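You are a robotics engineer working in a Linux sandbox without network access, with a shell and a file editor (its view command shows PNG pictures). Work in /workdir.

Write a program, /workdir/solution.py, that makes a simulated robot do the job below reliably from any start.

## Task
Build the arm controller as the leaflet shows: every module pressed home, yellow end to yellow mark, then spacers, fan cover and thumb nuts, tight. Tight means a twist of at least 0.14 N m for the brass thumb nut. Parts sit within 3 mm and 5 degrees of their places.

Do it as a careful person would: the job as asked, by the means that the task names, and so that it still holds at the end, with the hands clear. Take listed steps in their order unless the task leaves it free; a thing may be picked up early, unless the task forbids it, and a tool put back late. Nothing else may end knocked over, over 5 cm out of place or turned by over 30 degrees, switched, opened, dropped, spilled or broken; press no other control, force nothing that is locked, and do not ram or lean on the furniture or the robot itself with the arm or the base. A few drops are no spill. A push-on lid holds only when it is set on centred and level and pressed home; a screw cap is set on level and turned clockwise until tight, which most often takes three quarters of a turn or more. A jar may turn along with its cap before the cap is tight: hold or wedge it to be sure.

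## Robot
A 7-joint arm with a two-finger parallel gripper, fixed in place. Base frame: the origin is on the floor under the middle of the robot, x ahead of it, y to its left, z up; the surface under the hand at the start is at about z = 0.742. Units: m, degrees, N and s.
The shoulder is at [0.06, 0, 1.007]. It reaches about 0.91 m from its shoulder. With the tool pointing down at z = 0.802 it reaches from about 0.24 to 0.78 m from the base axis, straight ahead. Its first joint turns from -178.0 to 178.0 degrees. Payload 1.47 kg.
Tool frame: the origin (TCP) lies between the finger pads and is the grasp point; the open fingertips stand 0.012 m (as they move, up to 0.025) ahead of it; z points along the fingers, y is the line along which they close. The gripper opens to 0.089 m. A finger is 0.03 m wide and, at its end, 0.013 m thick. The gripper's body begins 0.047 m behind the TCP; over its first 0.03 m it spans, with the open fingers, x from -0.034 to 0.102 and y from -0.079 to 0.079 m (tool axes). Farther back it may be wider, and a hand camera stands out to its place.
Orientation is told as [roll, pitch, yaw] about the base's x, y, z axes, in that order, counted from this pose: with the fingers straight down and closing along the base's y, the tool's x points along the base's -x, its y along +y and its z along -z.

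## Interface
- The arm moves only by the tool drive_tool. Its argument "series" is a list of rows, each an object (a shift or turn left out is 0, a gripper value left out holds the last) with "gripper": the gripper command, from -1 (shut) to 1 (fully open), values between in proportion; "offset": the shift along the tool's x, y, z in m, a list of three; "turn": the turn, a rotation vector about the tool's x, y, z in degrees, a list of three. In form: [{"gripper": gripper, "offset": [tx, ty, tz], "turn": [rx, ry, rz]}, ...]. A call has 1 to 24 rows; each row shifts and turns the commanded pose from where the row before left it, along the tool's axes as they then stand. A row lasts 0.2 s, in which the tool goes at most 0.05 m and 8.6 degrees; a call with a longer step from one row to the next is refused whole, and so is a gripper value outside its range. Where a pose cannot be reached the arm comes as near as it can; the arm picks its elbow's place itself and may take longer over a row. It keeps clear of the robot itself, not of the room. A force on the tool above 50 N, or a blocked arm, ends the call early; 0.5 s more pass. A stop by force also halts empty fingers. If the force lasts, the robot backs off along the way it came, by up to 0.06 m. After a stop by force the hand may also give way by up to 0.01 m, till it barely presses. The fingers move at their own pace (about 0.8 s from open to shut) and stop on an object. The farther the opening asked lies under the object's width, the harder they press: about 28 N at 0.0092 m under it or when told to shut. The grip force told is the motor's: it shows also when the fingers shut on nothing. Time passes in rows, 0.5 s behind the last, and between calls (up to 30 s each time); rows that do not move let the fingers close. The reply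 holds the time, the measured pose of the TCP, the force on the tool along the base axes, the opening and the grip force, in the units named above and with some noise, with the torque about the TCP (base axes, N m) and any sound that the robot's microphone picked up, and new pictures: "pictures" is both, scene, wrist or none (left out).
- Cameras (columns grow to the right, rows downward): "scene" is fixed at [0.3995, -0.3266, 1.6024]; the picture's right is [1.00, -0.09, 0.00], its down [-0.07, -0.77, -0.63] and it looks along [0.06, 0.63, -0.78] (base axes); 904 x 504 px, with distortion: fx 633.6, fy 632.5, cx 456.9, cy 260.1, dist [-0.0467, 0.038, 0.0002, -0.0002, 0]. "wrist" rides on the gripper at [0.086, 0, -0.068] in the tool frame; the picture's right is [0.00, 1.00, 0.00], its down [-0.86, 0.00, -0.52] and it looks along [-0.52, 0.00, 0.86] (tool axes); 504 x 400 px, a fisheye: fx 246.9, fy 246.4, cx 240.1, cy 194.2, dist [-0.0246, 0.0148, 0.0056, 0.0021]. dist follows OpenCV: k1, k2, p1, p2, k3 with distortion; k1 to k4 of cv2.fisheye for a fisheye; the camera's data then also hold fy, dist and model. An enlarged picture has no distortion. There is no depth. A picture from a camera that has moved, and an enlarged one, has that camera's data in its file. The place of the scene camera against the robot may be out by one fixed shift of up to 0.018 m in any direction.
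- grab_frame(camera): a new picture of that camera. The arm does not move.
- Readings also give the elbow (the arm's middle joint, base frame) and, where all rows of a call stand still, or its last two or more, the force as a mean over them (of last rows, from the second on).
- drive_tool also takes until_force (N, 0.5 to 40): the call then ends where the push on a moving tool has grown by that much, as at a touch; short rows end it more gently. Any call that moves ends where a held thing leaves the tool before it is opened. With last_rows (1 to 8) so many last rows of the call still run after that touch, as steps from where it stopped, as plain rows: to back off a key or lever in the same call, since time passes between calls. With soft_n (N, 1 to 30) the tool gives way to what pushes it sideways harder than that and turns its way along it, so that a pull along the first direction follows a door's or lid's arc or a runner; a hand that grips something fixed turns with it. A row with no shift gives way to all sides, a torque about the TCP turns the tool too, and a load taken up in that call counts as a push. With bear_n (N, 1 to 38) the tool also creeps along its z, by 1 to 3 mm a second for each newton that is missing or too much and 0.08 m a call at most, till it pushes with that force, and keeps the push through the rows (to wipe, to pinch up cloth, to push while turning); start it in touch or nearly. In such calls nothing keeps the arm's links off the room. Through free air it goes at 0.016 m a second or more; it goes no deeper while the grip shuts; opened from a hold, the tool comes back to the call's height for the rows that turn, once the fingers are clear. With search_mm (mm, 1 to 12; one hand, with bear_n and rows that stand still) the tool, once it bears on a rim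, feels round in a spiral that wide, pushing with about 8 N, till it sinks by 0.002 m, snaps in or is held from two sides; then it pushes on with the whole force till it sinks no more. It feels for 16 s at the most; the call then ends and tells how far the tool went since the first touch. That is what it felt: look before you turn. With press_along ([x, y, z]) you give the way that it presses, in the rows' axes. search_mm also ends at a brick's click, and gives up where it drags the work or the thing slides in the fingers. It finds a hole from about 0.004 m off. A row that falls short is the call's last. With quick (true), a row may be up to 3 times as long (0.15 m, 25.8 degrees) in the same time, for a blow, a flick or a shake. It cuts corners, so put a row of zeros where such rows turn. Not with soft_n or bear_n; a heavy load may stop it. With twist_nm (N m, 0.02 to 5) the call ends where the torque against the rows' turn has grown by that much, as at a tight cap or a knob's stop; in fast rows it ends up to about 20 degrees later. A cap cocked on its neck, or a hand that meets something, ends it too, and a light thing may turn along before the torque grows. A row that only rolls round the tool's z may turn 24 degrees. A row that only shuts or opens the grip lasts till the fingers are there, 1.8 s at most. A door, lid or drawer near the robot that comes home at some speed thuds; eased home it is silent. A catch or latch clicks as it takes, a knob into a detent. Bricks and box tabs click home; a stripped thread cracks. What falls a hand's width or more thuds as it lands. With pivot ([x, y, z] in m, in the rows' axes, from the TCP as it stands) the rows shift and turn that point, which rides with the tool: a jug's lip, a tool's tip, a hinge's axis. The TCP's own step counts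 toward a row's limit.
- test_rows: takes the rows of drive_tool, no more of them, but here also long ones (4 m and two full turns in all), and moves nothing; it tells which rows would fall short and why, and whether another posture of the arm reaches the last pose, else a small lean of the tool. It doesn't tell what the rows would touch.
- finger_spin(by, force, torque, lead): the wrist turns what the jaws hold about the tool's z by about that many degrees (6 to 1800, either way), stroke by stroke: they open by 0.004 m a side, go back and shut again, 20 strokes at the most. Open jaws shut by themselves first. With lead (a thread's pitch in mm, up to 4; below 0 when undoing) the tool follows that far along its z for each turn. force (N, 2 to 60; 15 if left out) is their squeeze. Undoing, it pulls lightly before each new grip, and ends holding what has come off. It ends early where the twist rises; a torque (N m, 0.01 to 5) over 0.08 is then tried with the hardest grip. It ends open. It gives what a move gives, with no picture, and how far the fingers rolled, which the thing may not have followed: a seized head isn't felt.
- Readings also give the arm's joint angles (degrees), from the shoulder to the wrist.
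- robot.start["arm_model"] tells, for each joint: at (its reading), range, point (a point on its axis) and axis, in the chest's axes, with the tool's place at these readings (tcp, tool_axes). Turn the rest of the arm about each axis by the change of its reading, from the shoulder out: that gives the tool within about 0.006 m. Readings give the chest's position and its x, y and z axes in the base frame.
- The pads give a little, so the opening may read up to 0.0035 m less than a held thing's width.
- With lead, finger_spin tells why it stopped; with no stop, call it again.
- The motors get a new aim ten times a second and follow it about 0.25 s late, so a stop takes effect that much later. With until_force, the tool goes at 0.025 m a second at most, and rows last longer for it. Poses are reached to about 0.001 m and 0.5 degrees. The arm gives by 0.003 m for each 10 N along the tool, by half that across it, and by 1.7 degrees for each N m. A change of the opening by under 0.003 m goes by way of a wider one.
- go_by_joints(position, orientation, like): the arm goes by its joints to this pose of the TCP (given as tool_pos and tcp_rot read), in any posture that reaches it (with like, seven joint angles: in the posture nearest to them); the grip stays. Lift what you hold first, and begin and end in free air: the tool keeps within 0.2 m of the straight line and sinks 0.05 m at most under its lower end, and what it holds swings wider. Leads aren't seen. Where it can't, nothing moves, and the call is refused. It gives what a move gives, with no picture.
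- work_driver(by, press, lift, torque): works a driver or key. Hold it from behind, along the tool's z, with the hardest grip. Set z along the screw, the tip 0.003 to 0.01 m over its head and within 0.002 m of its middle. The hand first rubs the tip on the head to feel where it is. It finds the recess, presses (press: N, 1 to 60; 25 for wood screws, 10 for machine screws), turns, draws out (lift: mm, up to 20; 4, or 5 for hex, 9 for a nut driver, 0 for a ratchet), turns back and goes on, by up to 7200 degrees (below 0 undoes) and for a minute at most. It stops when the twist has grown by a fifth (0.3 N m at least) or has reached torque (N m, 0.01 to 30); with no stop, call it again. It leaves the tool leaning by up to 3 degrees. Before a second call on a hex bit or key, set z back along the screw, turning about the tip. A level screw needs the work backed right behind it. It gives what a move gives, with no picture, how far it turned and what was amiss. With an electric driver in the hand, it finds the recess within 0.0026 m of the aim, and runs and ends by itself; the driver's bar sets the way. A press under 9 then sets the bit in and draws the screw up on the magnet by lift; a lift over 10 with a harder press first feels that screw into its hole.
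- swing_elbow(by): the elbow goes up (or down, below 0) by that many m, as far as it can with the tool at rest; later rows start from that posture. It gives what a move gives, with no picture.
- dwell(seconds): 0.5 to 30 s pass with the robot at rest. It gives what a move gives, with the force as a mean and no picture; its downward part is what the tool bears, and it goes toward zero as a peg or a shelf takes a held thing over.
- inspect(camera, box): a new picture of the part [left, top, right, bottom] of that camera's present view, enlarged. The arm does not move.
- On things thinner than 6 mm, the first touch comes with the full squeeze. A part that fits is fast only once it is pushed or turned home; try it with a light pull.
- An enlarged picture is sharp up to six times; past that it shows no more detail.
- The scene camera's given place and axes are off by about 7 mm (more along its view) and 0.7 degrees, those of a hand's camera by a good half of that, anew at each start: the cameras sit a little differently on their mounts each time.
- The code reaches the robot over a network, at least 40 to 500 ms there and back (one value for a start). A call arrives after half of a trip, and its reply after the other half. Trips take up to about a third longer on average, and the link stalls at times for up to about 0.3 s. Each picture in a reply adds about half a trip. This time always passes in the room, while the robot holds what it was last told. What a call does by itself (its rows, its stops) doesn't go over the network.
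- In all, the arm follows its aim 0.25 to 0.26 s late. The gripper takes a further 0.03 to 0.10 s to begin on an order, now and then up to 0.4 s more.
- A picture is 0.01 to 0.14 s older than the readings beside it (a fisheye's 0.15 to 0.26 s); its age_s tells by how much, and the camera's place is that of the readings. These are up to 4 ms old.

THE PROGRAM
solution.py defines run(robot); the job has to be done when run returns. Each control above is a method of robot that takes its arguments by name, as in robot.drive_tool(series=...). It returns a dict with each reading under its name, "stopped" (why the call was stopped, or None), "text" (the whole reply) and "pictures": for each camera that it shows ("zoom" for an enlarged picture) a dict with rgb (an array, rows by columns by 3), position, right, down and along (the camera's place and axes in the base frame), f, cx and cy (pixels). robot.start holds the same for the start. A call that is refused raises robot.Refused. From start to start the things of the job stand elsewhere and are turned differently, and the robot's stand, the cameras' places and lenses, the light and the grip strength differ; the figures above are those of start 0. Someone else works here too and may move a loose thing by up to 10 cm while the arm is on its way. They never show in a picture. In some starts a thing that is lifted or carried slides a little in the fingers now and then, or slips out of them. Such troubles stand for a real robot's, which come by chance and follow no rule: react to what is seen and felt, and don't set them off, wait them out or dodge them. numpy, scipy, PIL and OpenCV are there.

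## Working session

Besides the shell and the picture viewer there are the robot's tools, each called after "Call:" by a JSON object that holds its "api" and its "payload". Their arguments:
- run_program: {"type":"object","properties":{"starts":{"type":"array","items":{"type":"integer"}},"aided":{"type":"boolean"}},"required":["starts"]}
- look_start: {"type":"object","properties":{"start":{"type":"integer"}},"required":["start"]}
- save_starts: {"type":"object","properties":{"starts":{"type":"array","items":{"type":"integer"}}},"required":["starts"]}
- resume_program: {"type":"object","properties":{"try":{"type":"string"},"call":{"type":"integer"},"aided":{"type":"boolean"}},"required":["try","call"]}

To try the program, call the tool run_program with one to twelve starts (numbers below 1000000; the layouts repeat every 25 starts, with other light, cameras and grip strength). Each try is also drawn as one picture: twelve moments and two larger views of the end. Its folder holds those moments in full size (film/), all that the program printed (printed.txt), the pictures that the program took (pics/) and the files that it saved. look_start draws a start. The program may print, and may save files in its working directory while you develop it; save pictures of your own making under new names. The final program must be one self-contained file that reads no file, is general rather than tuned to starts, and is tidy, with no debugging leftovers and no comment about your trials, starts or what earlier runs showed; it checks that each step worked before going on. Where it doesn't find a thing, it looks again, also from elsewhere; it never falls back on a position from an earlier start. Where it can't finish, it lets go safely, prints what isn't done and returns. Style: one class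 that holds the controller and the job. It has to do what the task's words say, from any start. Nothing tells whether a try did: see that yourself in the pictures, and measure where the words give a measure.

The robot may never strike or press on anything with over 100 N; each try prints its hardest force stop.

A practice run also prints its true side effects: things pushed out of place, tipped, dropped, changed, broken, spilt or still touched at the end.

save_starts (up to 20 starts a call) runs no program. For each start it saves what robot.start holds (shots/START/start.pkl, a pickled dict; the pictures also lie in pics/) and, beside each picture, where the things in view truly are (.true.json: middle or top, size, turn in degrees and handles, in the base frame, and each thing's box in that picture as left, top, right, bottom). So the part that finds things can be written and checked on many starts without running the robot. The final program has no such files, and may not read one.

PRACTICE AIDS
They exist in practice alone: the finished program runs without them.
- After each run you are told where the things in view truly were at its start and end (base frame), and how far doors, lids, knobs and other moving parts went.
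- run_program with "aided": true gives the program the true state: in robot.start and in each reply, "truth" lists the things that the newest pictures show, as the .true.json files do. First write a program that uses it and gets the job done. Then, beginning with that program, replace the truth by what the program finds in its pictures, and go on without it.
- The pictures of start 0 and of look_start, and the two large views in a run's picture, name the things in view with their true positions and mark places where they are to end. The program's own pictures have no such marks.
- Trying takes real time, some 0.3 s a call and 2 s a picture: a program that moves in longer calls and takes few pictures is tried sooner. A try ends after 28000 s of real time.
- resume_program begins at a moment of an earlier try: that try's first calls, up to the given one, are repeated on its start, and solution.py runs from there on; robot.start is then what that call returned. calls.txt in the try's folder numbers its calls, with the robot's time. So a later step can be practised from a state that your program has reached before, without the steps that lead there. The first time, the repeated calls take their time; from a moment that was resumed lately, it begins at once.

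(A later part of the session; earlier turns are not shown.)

```bash
cd /workdir; cat dev/src/e_find.py
```

```text
    # ------------------------------------------------------------ finding parts by their colours

    @staticmethod
    def ground(view, pixels, height):
        """Where the lines of sight through these pixels of an undistorted view reach that height."""
        plane = (np.asarray(pixels) - view.centre) / view.focal
        rays = plane @ view.camera[:3, :2].T + view.camera[:3, 2]
        return view.camera[:3, 3] + rays * (height - view.camera[2, 3]) / np.minimum(rays[..., 2:], -1e-3)

    @staticmethod
    def hues(rgb):
        """Hue, saturation and the logarithm of the brightness of each pixel."""
        hue, saturation, value = cv2.split(cv2.cvtColor(rgb.astype(np.float32) / 255, cv2.COLOR_RGB2HSV))
        return hue, saturation, np.log(value + 0.02)

    def expected(self, view, names):
        """For each pixel, the number of the colour that the board and what is fitted should show there, or -1."""
        things = [Record(kind=BOARD, pose=self.board)] + self.fitted
        solids = [(solid.colour or 'metal', apply(thing.pose, solid.corners)) for thing in things for solid in thing.kind.solids]
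        labels = np.full(view.rgb.shape[:2], -1, np.int8)
        for colour, corners in sorted(solids, key=lambda solid: solid[1][1, 0, 2]):
            if colour in names:
                pixels = self.project(view, corners.reshape(-1, 3)).clip(-2000, 2000).round().astype(np.int32)
                cv2.fillConvexPoly(labels, cv2.convexHull(pixels), names.index(colour))
        return labels

    def align(self, earlier, view):
        """An earlier picture of the board from about the same place, laid over the view."""
        pixels = np.dstack(np.meshgrid(*map(np.arange, view.rgb.shape[1::-1])))
        places = self.project(earlier, self.ground(view, pixels, self.board[2, 3] + SOCKET_TOP)).astype(np.float32)
        rough = cv2.remap(earlier.rgb, places, None, cv2.INTER_LINEAR, borderMode=cv2.BORDER_REPLICATE)
        window = cv2.createHanningWindow(view.rgb.shape[1::-1], cv2.CV_64F)
        places += cv2.phaseCorrelate(view.rgb.mean(2), rough.mean(2), window)[0]
        return cv2.remap(earlier.rgb, places, None, cv2.INTER_LINEAR, borderMode=cv2.BORDER_REPLICATE)

    def weigh(self, view, earlier=None):
        """A small copy of the view that tells how much better each colour explains a pixel than the ground does.

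        What the ground looks like is taken from an earlier view of the same place, if there is one.
        """
        centre = self.ground(view, np.array(view.rgb.shape[1::-1]) / 2, self.table)
        factor = min(1.0, 1.3 * norm(centre - view.camera[:3, 3]) / view.focal[0])
        sheet = Record(**{**vars(view), 'focal': view.focal * factor, 'centre': (view.centre + 0.5) * factor - 0.5})
        sheet.rgb = cv2.resize(view.rgb, None, fx=factor, fy=factor, interpolation=cv2.INTER_AREA)
        hue, saturation, light = self.hues(sheet.rgb)
        chroma = saturation * np.exp(1j * np.radians(hue))

        def likeness(hue, hue_spread, saturation, saturation_spread, level, level_spread):
            turned = chroma * np.exp(-1j * np.radians(hue))
            across = 0.022 + saturation * np.radians(hue_spread)
            distance = (((turned.real - saturation) / saturation_spread) ** 2 + (turned.imag / across) ** 2
                        + ((light - level) / level_spread) ** 2)
            return 1 / np.square(np.square(1 + distance / 5)) / (across * saturation_spread * level_spread)

        mat = ((abs(hue - MAT_HUE) < 7) & (saturation > 0.35)) + 1e-6
        share, *sums = (cv2.blur(part, (71, 71)) + 0.01 * part.mean() for part in mat * [0 * hue + 1, hue, saturation, light])
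        mat = [(total / share).astype(np.float32) for total in sums]
        colours = {name: likeness(*colour[:4], mat[2] + np.log(colour[4]), colour[5]) for name, colour in COLOURS.items()}
        plain = 1 + 0.1 * colours.pop('wood')
        for name, share in GLOSS.items():
            colours[name] += share * likeness(COLOURS[name][0], 15, 0.07, 0.09, mat[2] + 0.25, 0.2)
        if earlier is None:
            local = cv2.resize(cv2.medianBlur(sheet.rgb[::2, ::2].copy(), 57), hue.shape[::-1])
            expected = self.expected(sheet, list(colours))
            for label, name in enumerate(colours):
                shown = expected >= 0 if name == 'side' else expected == label
                plain += cv2.dilate(shown.astype(np.float32), np.ones((7, 7))) * colours[name]
        else:
            local = cv2.resize(self.align(earlier, view), None, fx=factor, fy=factor, interpolation=cv2.INTER_AREA)
        for tint, depth, level in (mat, self.hues(local)):
            plain += 0.35 * likeness(tint, 1, depth, 0.04, level, 0.13) + 0.15 * likeness(tint, 3, depth, 0.07, level - 0.5, 0.45)
        del colours['laminate']
        rows, columns = np.mgrid[1:hue.shape[0]:3, 1:hue.shape[1]:3]
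        points = self.ground(sheet, np.dstack([columns, rows]), self.table).reshape(-1, 3)
        covered = hidden(points, view.camera[:3, 3], self.backdrop() + view.fingers).reshape(rows.shape)
        sheet.open = cv2.resize(ndimage.binary_dilation(covered).astype(np.uint8), hue.shape[::-1]) == 0
        evidence = np.log((1 + np.array(list(colours.values()))) / plain) * sheet.open
        sheet.strange = evidence.max(0).clip(0, 4)
        layers = np.pad([*evidence, -0.5 * sheet.strange], [(0, 0), (SLACK, SLACK), (SLACK, SLACK)]).astype(np.float32)
        sheet.names = [*colours, 'ground']
        sheet.evidence = np.lib.stride_tricks.sliding_window_view(layers, (2 * SLACK + 1,) * 2, axis=(1, 2))
        return sheet

    def paint(self, sheet, shape, pose, stride=1):
        """The colours and pixels of the shape and of the ground round it."""
        eye = apply(inv(pose), sheet.camera[:3, 3])[2]
        solids = sorted((solid for solid in shape.solids if solid.colour != 'clear'),
                        key=lambda solid: -abs(solid.high + solid.low - 2 * eye))
        pixels = self.project(sheet, apply(pose, np.concatenate([solid.corners for solid in solids], 1)))
        corner = np.floor(pixels.min((0, 1))).astype(int) - 7
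        pixels = ((pixels - corner) * 16).astype(np.int32)
        labels, first = np.full(pixels.max((0, 1))[::-1] // 16 + 8, -1, np.int8), 0
        for label, thickness in ((sheet.names.index('ground'), 12), (-1, 5)):
            cv2.polylines(labels, [cv2.convexHull(pixels.reshape(-1, 2))], True, label, thickness, cv2.LINE_8, 4)
        for solid in solids:
            own = pixels[:, first:first + solid.corners.shape[1]]
            first += own.shape[1]
            for name, points in (('side', own), (solid.colour, own[1] if pose[2, 2] > 0.9 else own)):
                if solid.colour != 'pins':
                    cv2.fillConvexPoly(labels, cv2.convexHull(points.reshape(-1, 2)), sheet.names.index(name), cv2.LINE_8, 4)
        pixels = np.argwhere(labels.T[::stride, ::stride] >= 0) * stride
        return labels.T[tuple(pixels.T)], pixels + corner

    def score(self, sheet, shape, pose, slack):
        """How well the shape's colours fit at the best shift by up to so many pixels, and that shift."""
        stride = 1 if slack < 8 else 2
        labels, pixels = self.paint(sheet, shape, pose, stride)
        columns, rows = pixels.clip(0, np.array(sheet.open.shape[::-1]) - 1).T
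        shifts = slice(SLACK - slack, SLACK + slack + 1, stride)
        _, best, _, place = cv2.minMaxLoc(sheet.evidence[..., shifts, shifts][labels, rows, columns].sum(0))
        return best * stride ** 2, np.array(place) * stride - slack

    def match(self, sheet, shape, pose, yaws, slack):
        """The best fit of the shape's colours among these turns of the pose and shifts by so many pixels."""
        poses = [shift(*pose[:3, 3]) @ turn(Z, yaw) @ shift(*-pose[:3, 3]) @ pose for yaw in yaws]
        (score, step), pose = max(((self.score(sheet, shape, pose, slack), pose) for pose in poses), key=lambda x: x[0][0])
        centre = apply(pose, shape.middle)
        way = self.ground(sheet, self.project(sheet, centre) + step, centre[2]) - centre
        return Record(kind=shape, score=score, pose=shift(*way) @ pose)

    def verify(self, view, sheet, shape, pose):
        """A sighting of the upright shape near the pose, with a quality from 0 to 1 for its edges and colours."""
        pose, _, quality = self.fit([view], shape, pose, (2, 2, 0.002, 0.01, 0.01, 6), (2, 1.2, 0.7, 0.5))
        labels, pixels = self.paint(sheet, shape, pose)
        labels, pixels = (column[labels != sheet.names.index('ground')] for column in (labels, pixels))
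        inside = ((pixels >= 0) & (pixels < sheet.open.shape[::-1])).all(1)
        columns, rows = pixels[inside].T
        shown, score = sheet.open[rows, columns].sum(), max(0, self.score(sheet, shape, pose, 1)[0])
        yellow = sheet.names.index('yellow')
        mark = (sheet.evidence[yellow, rows, columns, SLACK, SLACK] > 1) & (labels[inside] == yellow)
        merit = quality * min(1, score / shown) if inside.mean() > 0.95 and shown > 0.7 * len(pixels) else 0
        return Record(kind=shape, pose=pose, pixels=pixels, score=score * quality ** 2, quality=merit, views=[view],
                      marked='yellow' not in shape.colours or mark.sum() > 14)

    def identify(self, view, sheet, pixel, shapes):
        """Sightings of upright parts that may explain what stands out at the pixel, the best first."""
        def period(shape):
            return 360 // shape.turns if shape.turns else 1

        def refined(guess, side):
            yaws = range(side - 8, side + 9, 4) if guess.kind.turns else [0]
            return self.verify(view, sheet, guess.kind, self.match(sheet, guess.kind, guess.pose, yaws, 5).pose)

        guesses = []
        for shape in shapes:
            spot = self.ground(sheet, pixel, self.table + 0.75 * shape.size[2])
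            guesses.append(self.match(sheet, shape, shift(*spot[:2], self.table), range(0, period(shape), 18),
                                      min(SLACK, int(12 + shape.size[1] / 2))))
        guesses.sort(key=attrgetter('score'), reverse=True)
        found = [refined(guess, 0) for guess in guesses[:5] if guess.score >= guesses[0].score - 0.5 * abs(guesses[0].score)]
        best = max(found, key=attrgetter('score'))
        found += [refined(best, side) for side in range(90, period(best.kind), 90) if best.quality > 0.35]
        return sorted(found, key=attrgetter('score'), reverse=True)

    def sightings(self, view, shapes):
        """What stands out in the view, each as the upright part that it is most like.

        The suspects of a sighting are all the shapes that its colours allow.
        """
        sheet, found = self.weigh(view), []
        xx, xy, yy = (ndimage.gaussian_filter(sheet.strange, 11, order) for order in ((0, 2), (1, 1), (2, 0)))
        roundness = 11 ** 2 * (-(xx + yy) / 2 - np.hypot((xx - yy) / 2, xy)) * sheet.open
        outline = self.project(sheet, apply(self.board, block(0, 0, 206, 144, 0, 5).corners[1]))
        cv2.fillConvexPoly(roundness, outline.clip(-2000, 2000).astype(np.int32), 0)

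        def suspects(pixel, colours, share):
            patches = sheet.evidence[:, pixel[1], pixel[0], SLACK - 18:SLACK + 18, SLACK - 18:SLACK + 18]
            totals = [patches[[sheet.names.index(name) for name in shape.colours | colours]].max(0).clip(0).sum()
                      for shape in shapes]
            return [shape for shape, total in zip(shapes, totals) if total >= share * max(totals)]

        for _ in range(20):
            _, peak, _, pixel = cv2.minMaxLoc(roundness)
            if peak < 0.2:
                break
            cv2.circle(roundness, pixel, 16, 0, -1)
            best, *others = self.identify(view, sheet, pixel, suspects(pixel, {'side'}, 0.7))
            lead = 1 - max([other.score for other in others], default=0) / (best.score + 1)
            best.trust = best.quality + lead / 2 * (best.quality > 0.3)
            best.spot = middle(best) if best.trust > SURE else self.ground(sheet, pixel, self.table + 9)
            best.peak, best.suspects = peak, suspects(pixel, set(), 0.8)
            best.suspects += [best.kind] * (best.kind not in best.suspects)
            if all(norm(middle(best) - middle(other)) > 14 for other in found):
                found.append(best)
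                if best.quality > 0.3:
                    cv2.fillConvexPoly(roundness, cv2.convexHull(best.pixels), 0)
        return found

    def support(self, view, shape, pose):
        """The length of the shape's edges that the picture shows, and the length that it lacks."""
        scale = view.focal[0] / norm(view.camera[:3, 3] - pose[:3, 3])
        _, pixels, _, weights = self.find_edges(view, view.camera, shape, pose, max(1.5, 0.4 * scale))
        cells = np.unique(np.round(pixels / scale / 1.3), axis=0, return_inverse=True)[1].ravel()
        met = np.zeros(len(cells))
        np.maximum.at(met, cells, weights)
        return met.sum(), len(set(cells)) - met.sum()

    def triangulate(self, sheets, shape, pose, slack):
        """The pose, shifted to where the shape's colours fit in all the views."""
        centre, weights, pull = apply(pose, shape.middle), 0.01 * np.eye(3), np.zeros(3)
        for sheet in sheets:
            point = self.ground(sheet, self.project(sheet, centre) + self.score(sheet, shape, pose, slack)[1], centre[2])
            sight = (point - sheet.camera[:3, 3]) / norm(point - sheet.camera[:3, 3])
            across = np.eye(3) - np.outer(sight, sight)
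            weights, pull = weights + across, pull + across @ (point - centre)
        return shift(*np.linalg.solve(weights, pull)) @ pose

    def lie_of(self, views, sheets, shapes, point):
        """The part that lies at the point, resting or leaning in any way.

        It is of whichever shape best fits the edges in the views and the colours in the sheets.
        """
        by_score = attrgetter('score')

        def guess(shape, pose):
            return Record(kind=shape, pose=pose, score=sum(self.score(sheet, shape, pose, 3)[0] for sheet in sheets))

        def turned(part, rotation):
            return part.pose @ shift(*part.kind.middle) @ rotation @ shift(*-part.kind.middle)

        def fitted(shape, pose, spread=(2, 2, 2, 8, 8, 8), reaches=(3, 2.5, 2, 1.5, 1, 0.6, 0.5)):
            part = guess(shape, self.fit(views, shape, pose, spread, reaches)[0])
            met, lacking = np.sum([self.support(view, shape, part.pose) for view in views], 0)
            area = sum((self.paint(sheet, shape, part.pose)[0] != sheet.names.index('ground')).sum() for sheet in sheets)
            part.views, part.quality = views, met / (met + lacking + 1)
            part.trust = (part.quality + min(0.2, 0.1 * part.score / area - 0.1)) * (part.score > 0.3 * area)
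            part.score = np.sqrt(max(0, part.score)) * (met - lacking)
            return part

        guesses = []
        for shape in shapes:
            for rest in rests(shape):
                ring = [guess(shape, self.match(sheets[0], shape, shift(*point - 9 * Z) @ turn(Z, yaw) @ rest, [0], 18).pose)
                        for yaw in range(0, 360, 10 if shape.turns or abs(rest[2, 2]) < 0.9 else 360)]
                peaks = ndimage.maximum_filter1d([part.score for part in ring], 7, mode='wrap')
                guesses += [part for part, peak in zip(ring, peaks) if part.score == peak]
        guesses.sort(key=by_score, reverse=True)
        found = [fitted(part.kind, part.pose, (2, 2, 0.3, 1.5, 1.5, 6), (2.5, 1.5, 1, 0.6, 0.5))
                 for part in guesses[:16 + 8 * len(shapes)]]
        if not 0.25 < max(found, key=by_score).quality < 0.9:
            return self.levelled(max(found, key=by_score))
        leaning = []
        for shape in shapes:
            resting = [guess(shape, self.triangulate(sheets, shape, part.pose, 28))
                       for part in [part for part in guesses if part.kind is shape][:6]]
            rough = max(resting, key=by_score)
            rotations = Rotation.from_quat(np.random.default_rng(0).normal(size=(1200 // (shape.turns or 8), 4)))
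            leaning += resting + [guess(shape, self.triangulate(sheets, shape, turned(rough, turn(axis, 1)), 8))
                                  for axis in rotations.as_rotvec(degrees=True)]
        found += [fitted(part.kind, part.pose) for part in sorted(leaning, key=by_score, reverse=True)[:40]]
        for angle in (180, 90, 15, 7):
            found += [fitted(part.kind, turned(part, turn(axis, angle)))
                      for part in sorted(found, key=by_score, reverse=True)[:3] for axis in (X, Y, Z, -X, -Y, -Z)]
        return self.levelled(max(found, key=by_score))

    @staticmethod
    def levelled(part):
        """The part, taken as standing level if it very nearly does."""
        if part.pose[2, 2] > 0.998:
            part.pose = shift(*middle(part)) @ turn(Z, heading(part.pose[:, 0])) @ shift(*-part.kind.middle)
        return part
```

```bash
cd /workdir; cat dev/src/f_bench.py
```

```text
    # ------------------------------------------------------------ the board, the bench and the loose parts

    def flatten(self, view, frame, reach):
        """The view laid flat on the frame's plane in 2 mm cells: their places, hues and saturations."""
        steps = np.arange(-reach, reach, 2.0)
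        places = np.dstack(np.meshgrid(steps, steps, 0))
        points = apply(frame, places)
        pixels = self.project(view, points).astype(np.float32)
        sight = points - view.camera[:3, 3]
        pixels[sight @ view.camera[:3, 2] < 0.45 * norm(sight, axis=2)] = -9
        hue, saturation, light = self.hues(cv2.remap(view.rgb, pixels, None, cv2.INTER_LINEAR))
        return places[..., :2].astype(np.float32), hue, saturation * (light > -2.3)

    def spot_board(self, view, depth):
        """The rough pose of the board from its green of at least that saturation, or None."""
        places, hue, saturation = self.flatten(view, shift(z=self.table + BOARD_HEIGHT), 900)
        green = largest((hue > 105) & (hue < 180) & (saturation > depth))
        if not green.any():
            return None
        centre, sides, yaw = cv2.minAreaRect(places[green])
        if abs(max(sides) - 195) > 45 or abs(min(sides) - 135) > 40:
            return None
        pose = shift(*centre, self.table + BOARD_HEIGHT) @ turn(Z, yaw + 90 * (sides[0] < sides[1]))
        return pose if pose[:2, 1] @ centre > 0 else pose @ turn(Z, 180)

    def glimpses(self):
        """Rough poses of the board, first from the scene camera, then from the hand high over the bench."""
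        scene = self.view(self.call('grab_frame', camera='scene')['pictures']['scene'])
        yield self.spot_board(scene, 0.43)
        for yaw in heading(self.tool[:3, 3]) * np.linspace(1, -1, 5):
            self.travel(turn(Z, yaw) @ shift(420, 0, self.table + 350) @ hand(0, 25))
            yield self.spot_board(self.look(), 0.2)

    def find_board(self):
        """Finds the board and the bench round it, and calibrates the hand's camera on the board."""
        for rough in self.glimpses():
            if rough is None:
                continue
            centre = rough[:3, 3]
            self.travel(self.facing(centre, 380, heading(centre - self.shoulder), 25, 25))
            overview, far = self.look(), self.look(centre, 330, settle=False)
            rough = self.spot_board(far, 0.1)
            if rough is None:
                continue
            self.board, _, quality = max((self.fit([far], MARKINGS, rough @ turn(Z, side), (20, 20, 5, 1, 1, 5),
                                                   (12, 8, 5, 3, 2, 1)) for side in (0, 180)), key=lambda fit: fit[2])
            self.board = shift(*self.board[:2, 3], self.table + BOARD_HEIGHT) @ turn(Z, heading(self.board[:, 0]))
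            if quality > 0.5:
                self.find_bench(overview)
                if self.calibrate(far):
                    overview.camera = overview.tool @ self.mount
                    self.find_bench(overview)
                    return
        raise RuntimeError('the board was not found')

    def calibrate(self, far):
        """Fits the board's pose and the camera's mount to views from several sides."""
        views, along = [far], heading(self.board[:, 0])
        for u, v, yaw, tilt, distance in ((45, -20, 0, 0, 170), (0, 15, 90, 40, 170), (0, 0, 90, 0, 260), (-45, 20, 180, 0, 170)):
            point = apply(self.board, (u, v, 0))
            views.append(self.go_and_look(point, distance, 0.8 * distance, [along + yaw, along + yaw + 20, along + yaw - 20],
                                          (tilt, tilt + 15), 28 if distance < 200 else 15))
        views = [view for view in views if view is not None]
        for shape, reaches in ((MARKINGS, (12, 8, 5, 3, 2, 1, 0.6)), (BOARD, (0.8, 0.6, 0.4, 0.4))):
            board, correction, quality = self.fit(views, shape, self.board, (10, 10, 10, 0.01, 0.01, 3, 4, 4, 6, 0.7, 0.7, 0.7), reaches)
            self.board = board
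            for view in views:
                view.camera = view.camera @ correction
        if quality < 0.65 or len(views) < 4:
            return False
        self.mount, self.table = inv(far.tool) @ far.camera, self.board[2, 3] - BOARD_HEIGHT
        return True

    def find_bench(self, view):
        """Measures the mat and the leaflet that leans behind the board; plans the places to survey from."""
        bench = self.board @ shift(z=-BOARD_HEIGHT)
        places, hue, saturation = self.flatten(view, bench, 500)
        u, v = np.moveaxis(places, 2, 0)
        blue = (abs(hue - MAT_HUE) < 9) & (saturation > 0.2)
        mat = largest(blue & (saturation > 0.75 * np.median(saturation[blue & (norm(places, axis=2) < 200)])))
        (left, right), front = np.percentile(u[mat & (v < 100)], (0.2, 99.8)), np.percentile(v[mat], 0.2)
        foot = np.median(np.where(mat & (v < 260), v, 0).max(0)[abs(u[0]) < 100]) + 4
        beside = u[mat & (abs(v - foot - 20) < 2)]
        centre = (beside[beside < 0].max(initial=left) + beside[beside > 0].min(initial=right)) / 2
        stand = bench @ shift(centre, foot, 1)
        sheet, _, quality = self.fit([view], LEAFLET, stand @ turn(X, 60), (15, 15, 0.01, 1, 0.01, 3), (20, 12, 8, 5, 3, 2), stand)
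        centre, foot, _ = apply(inv(bench), sheet[:3, 3])
        spare = 2 if quality > 0.5 else 15
        self.mat = np.array([[left, front], [right, foot + 188]])
        self.furniture = [region(sheet, (-210 - spare, -spare, -300), (210 + spare, 300, spare)),
                          region(bench, (-1500, foot + 188, -50), (1500, 900, 1500)),
                          region(bench, (-1500, 70, -50), (left - 22, foot + 8, 12)),
                          region(bench, (-1500, 70, -50), (left - 42, foot - 15, 55)),
                          region(bench @ shift(0, foot + 5) @ turn(X, 60), (-1500, 0, -300), (left - 52, 300, 0))]
        columns = np.linspace(left + 70, right - 70, 4)
        corners = [(left + centre - 250) / 2, foot + 95], [(right + centre + 250) / 2, foot + 95]
        rows = [(column, row) for k, column in enumerate(columns) for row in (foot - 85, front + 90)[::(-1) ** k]]
        self.tiles = [apply(bench, (*tile, 0)) for tile in (corners[0], *rows, corners[1])]

    def backdrop(self):
        """Bodies on which no part is sought: the furniture, and all that is well beyond the mat."""
        (left, front), (right, _) = self.mat
        beyond = [((-1500, -1500), (left - 50, 1500)), ((right + 25, -1500), (1500, 1500)), ((-1500, -1500), (1500, front - 22))]
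        return self.furniture + [region(self.board, (*low, -20), (*high, -10)) for low, high in beyond]

    def scan(self, view):
        """Brings the list of loose parts up to date with what the view shows."""
        found = self.sightings(view, [shape for shape in KINDS if shape in self.needed])
        for part in self.parts[:]:
            twins = [seen for seen in found if min(norm(middle(seen) - middle(part)), norm(seen.spot - part.spot)) < 16]
            corners = apply(part.pose, np.array(list(product(*np.transpose(part.kind.boxes[-1])))))
            pixels = self.project(view, corners) / view.rgb.shape[1::-1]
            shown = ((pixels > 0.04) & (pixels < 0.96)).all() and not hidden(
                corners, view.camera[:3, 3], self.furniture[:1] + view.fingers).any()
            if twins and twins[0].trust < part.trust - 0.3 * shown:
                found = [seen for seen in found if seen is not twins[0]]
            elif twins or shown:
                self.forget(part)
        self.parts += found
        for cover, part in product(self.parts, repeat=2):
            if cover.kind is COVER and cover.trust > SURE and part is not cover and part.trust < 0.95:
                if (abs(apply(inv(cover.pose), part.spot)[:2]) < (100, 70)).all():
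                    part.trust = min(part.trust, DOUBTFUL)

    def forget(self, part):
        self.parts = [other for other in self.parts if other is not part]

    def look_down(self, point, distance, span, side=0):
        yaws = heading(point - self.shoulder) + side + np.array([0, 45, -45, 90, -90, 135, -135])
        return self.go_and_look(point, distance, span, yaws)

    def look_over(self, point, distance=330, span=280, side=0):
        """Scans the bench round the point from above."""
        view = self.look_down(point, distance, span, side)
        if view is not None:
            self.scan(view)

    def side_views(self, point, shape, side=0):
        """Close views of a part at the point from two sides."""
        outward, framing = heading(point - self.shoulder) + side, (280, 300) if shape is COVER else (170, 110)
        views = [self.go_and_look(point, *framing, outward + way * np.array([55, 35, 75, 0, 110, 140]), (45, 35, 25, 10))
                 for way in (1, -1)]
        return [view for view in views if view is not None]

    def study(self, sighting, shape):
        """Looks at a sighting from two more sides to tell whether it is a part of that shape, and how it lies."""
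        views = sighting.views + self.side_views(sighting.spot, shape)
        shapes = [shape] + [other for other in sighting.suspects if other is not shape and COVER not in (shape, other)]
        part = self.lie_of(views, [self.weigh(view) for view in views], shapes, sighting.spot)
        part.spot, part.suspects, part.peak, part.marked = middle(part), shapes, sighting.peak, True
        if part.trust > SURE:
            self.upset.append(part.kind)
            self.forget(sighting)
            self.parts.append(part)
        return part

    def picture_board(self):
        """Views of the board from above and from two sides, to tell later what has changed on it."""
        centre = self.board[:3, 3]
        outward = heading(centre - self.shoulder)
        views = [self.go_and_look(centre, 330, 310, outward + side + np.array([0, 20, -20, 40, -40]), (tilt, tilt - 10))
                 for side, tilt in ((0, 12), (75, 42), (-75, 42))]
        self.board_views = [view for view in views if view is not None]
        if len(self.board_views) < 2:
            raise RuntimeError('there is no clear view of the board')

    def search_board(self, shape):
        """A part of this shape that has come to lie on the board since it was last pictured, or None."""
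        points = apply(self.board, np.mgrid[-120:121:3, -84:85:3, -3:55:3].reshape(3, -1).T)
        sheets, votes, found = [], [], []
        for earlier in self.board_views:
            self.travel(earlier.tool)
            sheet = self.weigh(self.look(self.board[:3, 3], 310), earlier)
            layers = sheet.evidence[[sheet.names.index(name) for name in shape.colours], ..., SLACK, SLACK]
            fresh = ndimage.gaussian_filter(layers.max(0).clip(0, 3), 4)
            votes.append(ndimage.map_coordinates(fresh, self.project(sheet, points).T[::-1], order=1))
            sheets.append(sheet)
        votes = np.sort(votes, 0)[:-1].mean(0)
        if votes.max() < 0.6:
            return None
        point = points[votes.argmax()]
        for side in (0, 30, -30):
            above = self.look_down(point, *((300, 300) if shape is COVER else (200, 130)), side)
            if above is not None:
                self.scan(above)
                found.append(self.lie_of([above] + self.side_views(point, shape, side), sheets, [shape], point))
                if not 0.3 < found[-1].trust < SURE:
                    break
        part = max(found, key=attrgetter('trust'), default=None)
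        if part is None or part.trust < DOUBTFUL:
            return None
        self.parts = [other for other in self.parts if norm(other.spot - middle(part)) > 14]
        return part

    def examine(self, point, shape):
        """Looks closely at what lies at the point; gives it if it is surely a part of that shape."""
        def sighting(point, side):
            self.parts = [part for part in self.parts if norm(part.spot - point) > 1]
            self.look_over(point, *((300, 280) if shape is COVER else (200, 150)), side)
            near = [part for part in self.parts if part.views and norm(part.spot - point) < 25]
            return min(near, key=lambda part: norm(part.spot - point), default=None)

        def sure(part):
            return part.trust > SURE and part.marked and part.quality > 0.45

        part = sighting(point, 0)
        if part and not sure(part) and shape not in self.upset:
            part = sighting(part.spot, 60)
        if part and (not sure(part) or shape in part.suspects and shape in self.upset):
            part = self.study(part, shape)
        return part if part and sure(part) and part.kind is shape else None

    def locate(self, shape):
        """Finds a loose part of this shape, searching outward from where one was last seen.

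        A part that has just been dropped is sought first where nothing lay before.
        """
        def known(part):
            return part.kind is shape and part.trust > SURE

        def effort(part):
            distance = norm(part.spot - point)
            return distance / 100 if known(part) else (distance + 100) / part.peak

        point, dropped, self.dropped = self.last_seen, self.dropped, False
        part = self.search_board(shape) if shape in self.upset else None
        if part is not None:
            return part
        visited = [part.spot for part in self.parts if part.trust > SURE and (dropped or not known(part))]
        for side in (0, 50, -50):
            places = sorted([point] + self.tiles, key=lambda place: norm(place - point))
            for _ in range(40):
                leads = [part for part in self.parts if all(norm(part.spot - spot) > 12 for spot in visited)
                         and (shape in part.suspects or side and part.trust < SURE)]
                lead = min(leads, key=effort, default=None)
                if places and (lead is None or effort(lead) > norm(places[0] - point) + 100):
                    self.look_over(places.pop(0), side=side)
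                elif lead is None:
                    break
                else:
                    visited.append(lead.spot)
                    part = self.examine(lead.spot, shape)
                    if part is not None:
                        self.last_seen = part.spot
                        return part
                    if known(lead):
                        point = lead.spot
                        places = sorted(self.tiles, key=lambda place: norm(place - point))
                        self.look_over(point)
            visited = []
        raise LookupError(f'no {shape.name} was found')
```

```bash
cd /workdir; cat dev/src/g_grasp.py dev/src/h_job.py
```

```text
    # ------------------------------------------------------------ picking up and putting down

    def room(self, tool, gap, obstacles, back):
        """What a pose and the straight way back from it have to spare, from obstacles and from the end of the arm's reach."""
        way = [shift(*(share * back)) @ tool for share in (0, 0.3, 1)]
        return min(4 * self.clearance(tool, gap, obstacles[-1:]) - 4, *(self.spare_reach(pose) / 2 for pose in way),
                   *(self.clearance(pose, gap, obstacles[:-1]) for pose in way))

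    def reachable(self, tool, back):
        start, end = self.posture(shift(*back) @ tool), self.posture(tool)
        return start is not None and end is not None and abs(end - start).max() < 45

    def fitting_grips(self, shape):
        """The poses of a part in the hand in which it can be set on the board."""
        along, height, across = shape.hold
        return [inv(shift(along, 0, height + fingertip(shape.width)) @ hand(across + yaw))
                for yaw in range(0, 360, 15 if not shape.turns else 90 if shape is COVER else 180)]

    def seats(self, shape, grip, obstacles):
        """The hand's poses that put the held part on its seat, each with its clearance and posture."""
        for yaw in range(0, 360, 360 // shape.turns if shape.turns else 20):
            pose = self.seat @ turn(Z, yaw)
            room = self.room(pose @ inv(grip), shape.width + 6, obstacles, Z * 50)
            joints = self.posture(pose @ inv(grip))
            if room > 1 and self.reachable(pose @ inv(grip), Z * 50) and (shape is not NUT or joints[6] < -100):
                yield Record(pose=pose, room=room, joints=joints)

    def plan_fitting(self, part):
        """The best grasp from which the part can go straight to its seat, or None."""
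        shape, back, obstacles, plans = part.kind, 50 * part.pose[:3, 2], self.obstacles(part), []
        for grip, play in product(self.fitting_grips(shape) if back[2] > 44 else [], (10, 6)):
            tool = part.pose @ inv(grip)
            room = self.room(tool, shape.width + play, obstacles, back)
            if room > 2 and self.reachable(tool, back):
                wrist = self.posture(tool)[6]
                ends = [end.joints[6] for end in self.seats(shape, grip, obstacles)] if shape.turns else [wrist]
                plans += [Record(kind=shape, tool=inv(grip), grip=grip, width=shape.width, opening=shape.width + play,
                                 widest=shape.width + 2, tolerance=2, back=back, rest=np.eye(4), final=np.eye(4),
                                 cost=abs(wrist - self.joints[6]) + abs(end - wrist) - 40 * min(room, 10) - 30 * play)
                          for end in ends]
        return min(plans, key=attrgetter('cost'), default=None)

    @staticmethod
    def ways_to_turn(part):
        """Each side from which the fingers can close on the part, with each way in which it can then come to lie."""
        shape, pose = part.kind, part.pose
        if shape.turns:
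            lines = [pose[:3, 0], pose[:3, 1]]
        elif abs(pose[2, 2]) > 0.9:
            lines = [turn(Z, yaw)[:3, 0] for yaw in range(0, 180, 45)]
        else:
            lines = [np.cross(Z, pose[:3, 2])]
        for line, side in product(lines + [pose[:3, 2]] * (shape is not SPACER), (90, -90)):
            yaw = heading(line) + side
            heights, ends = toppling(shape, pose, hand(yaw)[:3, 1])
            for end in np.unique(ends) if abs(line[2]) < 0.6 else []:
                final, basin = turn(hand(yaw)[:3, 1], end) @ pose, wrap(end) + wrap(np.flatnonzero(ends == end) - end)
                lean = np.degrees(np.arccos(np.clip(abs(final[2, 2]) if shape is SPACER else final[2, 2], -1, 1)))
                if abs(basin).min() < 100:
                    yield Record(yaw=yaw, slope=100 * abs(line[2]), falls=heights - heights[end], lean=lean,
                                 final=grounded(shape, final), basin=(basin.min(), basin.max()))

    def try_grasp(self, part, way, stance, obstacles):
        """The grasp for one way to turn the part with the hand in this stance, and what it costs.

        The stance tells how far the part is turned before it is put down, how the hand is tilted, askew and
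        rolled when it takes it, how high and how far along the fingertips stand, and how steeply they come down.
        """
        turned, tilt, skew, roll, raised, offset, steep = stance
        shape, pose, centre = part.kind, part.pose, shift(*middle(part))
        tips = hand(way.yaw) @ shift(offset) @ turn(Y, tilt)
        tips[2, 3] = apply(pose, shape.corners)[:, 2].min() - centre[2, 3] + raised + 16 * abs(np.sin(np.radians(tilt)))
        askew = centre @ turn(Z, skew) @ turn(hand(way.yaw)[:3, 0], roll)
        overlap, widths = 15, []
        for frame in (centre, askew):
            along, across, ahead = apply(inv(frame @ tips) @ pose, shape.edges[0]).T
            depth = np.minimum(15 - abs(along), -ahead)
            overlap = min(overlap, *((depth - 2.5 * (face.max() - face)).max() for face in (across, -across)))
            widths.append(2 * abs(across).max())
        width, opening = widths[0], widths[1] + 7
        square = tips @ shift(z=-fingertip(width))
        tool = askew @ square
        back = -50 * (tool @ turn(Y, -steep * tilt))[:3, 2]
        room = min(self.room(tool, opening, obstacles, back), self.clearance(tool, width, obstacles[:-1]) + 1, 2 * (overlap - 3))
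        grip, rest = inv(centre @ square) @ pose, grounded(shape, turn(tips[:3, 1], turned) @ pose)
        drop = max(0, 1.5 - self.clearance(shift(z=self.table) @ rest @ inv(grip), width, obstacles[-1:]))
        fall, later = drop + way.falls[round(turned) % 360], tilt + turned
        risk = 4 * max(0, 12 - abs(turned - np.array(way.basin)).min()) + 4 * max(0, later - 55, -35 - later)
        cost = (abs(stance) @ [0, 0.3, 0.6, 1.5, 1, 0.3, 1] + 0.2 * abs(later) + width / 2 + way.slope + way.lean
                + 12 * fall + risk - 6 * min(room, 8) - 60 * min(room, 2))
        return Record(kind=shape, tool=inv(pose) @ tool, grip=grip, width=width, opening=opening, back=back, rest=rest,
                      final=way.final, widest=max(widths) + 3, tolerance=max(width - 5, 9), room=room, cost=cost, fall=fall, stance=stance)

    def plan_moving(self, part):
        """The best grasp by which the part can be put down elsewhere, as nearly upright as can be; or None."""
        obstacles = self.obstacles(part)

        def best_grasp(way):
            best = differential_evolution(lambda stance: self.try_grasp(part, way, stance, obstacles).cost,
                                          [way.basin] + STANCES, popsize=7, maxiter=40, tol=0, polish=False)
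            return self.try_grasp(part, way, best.x, obstacles)

        def rank(way):
            return np.searchsorted([15, 60, 120], way.lean)

        for _, ways in groupby(sorted(self.ways_to_turn(part), key=rank), rank):
            for plan in sorted(map(best_grasp, ways), key=attrgetter('cost')):
                if (plan.room > -0.5 and plan.fall < 7 and self.reachable(part.pose @ plan.tool, plan.back)
                        and (part.kind is COVER or any(self.landings(plan, obstacles)))):
                    return plan
        return None

    def pick(self, part, plan):
        """Checks from just above that the part is still there, takes it and lifts it."""
        shape = part.kind
        self.travel(shift(*plan.back) @ part.pose @ plan.tool)
        self.grip(plan.opening)
        view = self.look(middle(part), 260 if shape is COVER else 110)
        lean = 0.01 if part.pose[2, 2] > 0.9999 else 3
        pose = self.fit(part.views + [view], shape, part.pose, (1, 1, 1, lean, lean, 3), (1.5, 1, 0.6, 0.4))[0]
        (met, lacking), (before, lacked) = (self.support(seen, shape, pose) for seen in (view, part.views[0]))
        if met / (met + lacking + 1) < 0.4 * before / (before + lacked + 1):
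            self.upset.append(shape)
            raise RuntimeError(f'the {shape.name} is not where it was')
        tool = pose @ plan.tool
        self.move(shift(*(plan.back / 2)) @ tool)
        if not self.follow([tool], until_force=5, pause=2):
            self.settle(tool, (1, 1, 1), 1.3)
        elif self.tool[2, 3] > tool[2, 3] + 2:
            self.upset.append(shape)
            self.move(shift(*plan.back) @ self.aim)
            raise RuntimeError(f'the fingers met something on their way to the {shape.name}')
        self.grip(0)
        self.forget(part)
        miss = difference(self.tool, tool)
        self.held = Record(**{**vars(plan), 'grip': shift(miss[0], 0, miss[2]) @ plan.grip, 'width': self.gap, 'origin': pose})
        if not plan.width - plan.tolerance < self.gap < plan.widest or self.follow([shift(z=10) @ self.aim], until_force=12):
            self.let_go(plan.back)
            self.lose(shape)
            raise RuntimeError(f'the {shape.name} did not come up in the fingers as it should')
        self.move(shift(*(plan.back * [1, 1, 0] + Z * (CARRY_HEIGHT - 10))) @ self.aim, step=20)
        self.check_grip()

    def check_grip(self):
        if abs(self.gap - self.held.width) > self.held.tolerance or self.gap < 4:
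            raise RuntimeError(f'the {self.held.kind.name} has slipped')

    def lose(self, shape):
        """Notes that a part lies somewhere under the hand, in whatever way."""
        self.upset.append(shape)
        self.held, self.dropped, self.last_seen = None, True, np.r_[self.tool[:2, 3], self.table]

    def let_go(self, back):
        """Opens the fingers a little and draws them back."""
        self.grip(max(self.gap, self.held.width) + 7)
        self.held = None
        self.move(shift(*(back / 5)) @ self.aim, shift(*back) @ self.aim, step=15)

    def free_spots(self):
        """Places on the mat with room round them, in easy reach and well away from its edge, the nearest first."""
        (left, front), (right, back) = self.mat
        cells = np.array(list(product(np.arange(left + 50, right - 50, 12), np.arange(front + 35, back, 12), [-BOARD_HEIGHT])))
        spots, obstacles = apply(self.board, cells), self.obstacles()[:-1]
        room = (obstacles[..., :3] @ (spots + Z * 2).T + obstacles[..., 3:]).max(1).min(0)
        cost = (norm(spots - self.tool[:3, 3], axis=1) / 20 - np.minimum(room, 60) + np.maximum(front + 100 - cells[:, 1], 0) / 3
                + np.maximum(abs(norm(spots[:, :2], axis=1) - 490) - 130, 0))
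        return spots[np.argsort(cost)]

    def landings(self, held, obstacles):
        """Where a part that is held in this way can be put down; first the places from which it can be fitted."""
        outward = heading(held.rest[:3, 2] + 0.2 * np.cross(Z, (held.rest @ inv(held.grip))[:3, 1]))
        for choosy, spot, side in product((True, False), self.free_spots()[:600:5], (0, 45, -45, 90, -90, 135, -135, 180)):
            place = shift(*spot) @ turn(Z, heading(spot) - outward + side)
            landing = self.landing(held, place @ held.rest, place @ held.final)
            if (self.clearance(landing.tool, held.width + 7, obstacles[:-1]) > 8 and self.reachable(landing.tool, Z * CARRY_HEIGHT)
                    and self.room(shift(z=10) @ landing.tool, held.width + 7, obstacles, landing.back) > 5
                    and not (choosy and held.final[2, 2] > 0.97 and self.plan_fitting(landing) is None)):
                yield landing

    @staticmethod
    def landing(held, pose, final):
        """A part that is let go in one pose and comes to lie in another, with the hand's pose and its way back."""
        tool = pose @ inv(held.grip)
        return Record(kind=held.kind, pose=final, trust=1.0, spot=apply(final, held.kind.middle), suspects=[held.kind],
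                      views=[], tool=tool, back=50 * (Z - tool[:3, 2]) / norm(Z - tool[:3, 2]))

    def put_down(self):
        """Sets the held part on a free spot of the mat; the cover goes back to where it was."""
        held = self.held
        landings = [self.landing(held, held.origin, held.origin)] if held.kind is COVER else self.landings(held, self.obstacles())
        landing = next((landing for landing in landings if self.route(shift(z=CARRY_HEIGHT) @ landing.tool)), None)
        if landing is None:
            raise RuntimeError(f'there is no room to put the {held.kind.name} down')
        self.travel(shift(z=CARRY_HEIGHT) @ landing.tool)
        self.move(shift(z=25) @ landing.tool, step=20)
        self.check_grip()
        self.follow([shift(z=-8) @ landing.tool], until_force=2.5)
        self.last_seen = landing.spot
        self.upset.append(held.kind)
        self.parts.append(landing)
        if self.tool[2, 3] > landing.tool[2, 3] + 13:
            raise RuntimeError(f'something lies where the {held.kind.name} was to go')
        self.let_go(landing.back)

    # ------------------------------------------------------------ the job

    def fetch(self, shape):
        """Picks up a part of this shape so that it can be set on its seat, moving or righting it first if need be."""
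        for _ in range(6):
            part = self.locate(shape)
            plan = self.plan_fitting(part)
            if plan is not None:
                self.pick(part, plan)
                return
            plan = self.plan_moving(part)
            if plan is None:
                raise RuntimeError(f'there is no way to grasp the {shape.name}')
            self.pick(part, plan)
            self.put_down()
        raise RuntimeError(f'the {shape.name} could not be brought into a pose to fit it from')

    def height_over(self, seat):
        return (self.tool @ self.held.grip)[2, 3] - seat[2, 3]

    def measure_grip(self):
        """Looks whether the part has slid down in the fingers, and allows for it."""
        held, pose = self.held, self.tool @ self.held.grip
        view = self.look(apply(pose, held.kind.middle), 240 if held.kind is COVER else 70)
        self.check_grip()
        frame = shift(*(apply(pose, held.kind.middle) - self.tool[:3, 3])) @ self.tool
        fits = [self.fit([view], held.kind, shift(z=-slide) @ pose, (0.5, 0.3, 1 if slide else 0.3, 0.3, 2, 0.5),
                         (1.2, 0.8, 0.5, 0.4), shift(z=-slide) @ frame) for slide in (0, 2.5, 5, 7.5)]
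        seen, _, quality = max(fits, key=lambda fit: fit[2])
        if quality > fits[0][2] + 0.06:
            held.grip = shift(z=pose[2, 3] - seen[2, 3]) @ held.grip

    def hover(self, seat, height):
        """Brings the held part over its seat, that far above it, and centres it there."""
        self.travel(shift(z=max(height + 20, self.table + CARRY_HEIGHT - seat[2, 3])) @ seat @ inv(self.held.grip))
        self.measure_grip()
        goal = shift(z=height) @ seat @ inv(self.held.grip)
        if self.follow([goal], until_force=2.5):
            self.follow([shift(z=3) @ self.aim], until_force=4)
        self.check_grip()
        self.settle(goal, (1, 1, 0), 0.3)

    def sink(self, seat, force):
        """Lowers the held part until it bears that force, feeling for the way in if it stops short."""
        self.follow([shift(z=-self.height_over(seat) - 3 - force / 2) @ self.aim], until_force=force)
        if self.height_over(seat) > 1.5 and not self.clicked:
            self.feel(force)
        self.check_grip()
        if abs(self.height_over(seat)) > 5:
            raise RuntimeError(f'the {self.held.kind.name} does not go home')

    def feel(self, force):
        self.call('drive_tool', series=[{}] * 3, bear_n=max(10, force), search_mm=3)
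        self.aim = self.tool

    def holds(self):
        """Whether the held part withstands a light pull."""
        start = self.tool
        self.aim = start
        stop = self.follow([shift(z=4) @ start], until_force=2.5)
        self.follow([start], until_force=4)
        self.check_grip()
        return bool(stop)

    def press_home(self, seat):
        """Presses the held module in until it snaps, and on until it goes no deeper."""
        self.sink(seat, 20)
        if not self.clicked:
            self.feel(25)
        if not self.clicked and not (abs(self.height_over(seat)) < 1.5 and self.holds()):
            raise RuntimeError(f'the {self.held.kind.name} does not hold')
        for _ in range(5):
            height = self.height_over(seat)
            if self.follow([shift(z=-8) @ self.aim], until_force=15) and self.height_over(seat) > height - 0.7:
                break

    def screw_on(self, seat):
        """Starts the nut on its stud, checks that the thread has caught, and runs it down until it is tight."""
        self.follow([shift(z=-self.height_over(seat)) @ self.aim], until_force=2)
        self.call('drive_tool', series=[{'turn': [0, 0, 15]}] * 17, bear_n=3)
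        if not self.holds():
            raise RuntimeError('the nut did not catch its thread')
        rolled, stop = 0, None
        while not stop and rolled < 12 * 360:
            reply = self.call('finger_spin', by=1440, force=20, torque=NUT_TWIST, lead=1)
            self.aim, rolled, stop = self.tool, rolled + max(90, abs(reply['fingers rolled'])), reply['stopped']
        if rolled < 3 * 360 or 'torque asked' not in (stop or ''):
            self.unscrew()
            raise RuntimeError('the nut did not run down its stud')

    def unscrew(self):
        for _ in range(4):
            self.call('finger_spin', by=-1440, force=20, torque=2 * NUT_TWIST, lead=-1)
            self.aim = self.tool
            if self.gap < NUT.width + 2:
                return
        self.let_go(Z * 50)
        raise LookupError('a nut neither comes tight nor comes off')

    def fit_part(self, shape):
        """Fetches one part, sets it on its seat and lets go."""
        self.fetch(shape)
        ends = list(self.seats(shape, self.held.grip, self.obstacles()))
        if not ends:
            raise RuntimeError(f'the seat of the {shape.name} is out of reach')
        seat = min(ends, key=lambda end: abs(end.joints[6] - self.joints[6]) - 40 * min(end.room, 14)).pose
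        on_studs = shape in (SPACER, COVER, NUT)
        self.hover(seat, self.board[2, 3] + (STUD_TOP if on_studs else SOCKET_TOP) + 3 - seat[2, 3])
        self.clicked = False
        if shape is NUT:
            self.screw_on(seat)
        elif on_studs:
            self.sink(seat, 6)
        else:
            self.press_home(seat)
        self.fitted.append(Record(kind=shape, pose=seat))
        self.needed.pop(0)
        self.let_go(Z * 50)

    def free_hand(self):
        """Raises the hand clear of the work, and puts down what it still holds."""
        held = self.held
        rise = self.table + CARRY_HEIGHT + (75 if held and self.gap > 4 else 35) - self.tool[2, 3]
        if held and (self.gap <= 4 or rise > 0 and self.follow([shift(z=rise) @ self.aim], until_force=20)):
            self.grip(max(self.gap, held.width) + 7)
            self.lose(held.kind)
        if self.held:
            held.tolerance = FULL_GAP
            self.check_grip()
            self.put_down()
        elif self.tool[2, 3] < self.table + CARRY_HEIGHT + 35:
            self.follow([shift(z=self.table + CARRY_HEIGHT + 35 - self.tool[2, 3]) @ self.aim], until_force=20)

    def take_step(self, shape, place):
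        """Fits the next part, and tries anew, looking from other sides, whenever something goes wrong."""
        self.seat, self.last_seen, step = self.board @ shift(*place), self.board[:3, 3], len(self.fitted)
        for attempt, swerve in enumerate((0, 0, 20, -20, 40, -40) * 2):
            self.swerve = swerve
            try:
                if attempt:
                    self.free_hand()
                if len(self.fitted) == step:
                    self.fit_part(shape)
                self.picture_board()
                return
            except self.mishaps as trouble:
                print(f'Trying again: {trouble}.')
        raise LookupError(f'the {shape.name} could not be fitted')

    def assemble(self):
        self.find_board()
        for tile in self.tiles:
            self.look_over(tile, span=260)
        self.picture_board()
        for shape, place in PLACES:
            self.take_step(shape, place)

    def withdraw(self):
        """Leaves the hand empty and well above the work."""
        for _ in range(3):
            with suppress(*self.mishaps):
                self.free_hand()
        with suppress(*self.mishaps):
            if self.held is not None:
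                self.follow([shift(z=self.table - self.tool[2, 3]) @ self.aim], until_force=2.5)
                self.let_go(Z * 50)
            self.follow([shift(z=max(0, self.table + 200 - self.tool[2, 3])) @ self.aim])

    def work(self):
        try:
            self.assemble()
        except (LookupError, *self.mishaps) as trouble:
            print(f'Giving up: {trouble}.')
        self.withdraw()
        if self.needed:
            print('Not fitted:', ', '.join(shape.name for shape in self.needed))
        else:
            print('The controller is built.')


def run(robot):
    Assembler(robot).work()
```

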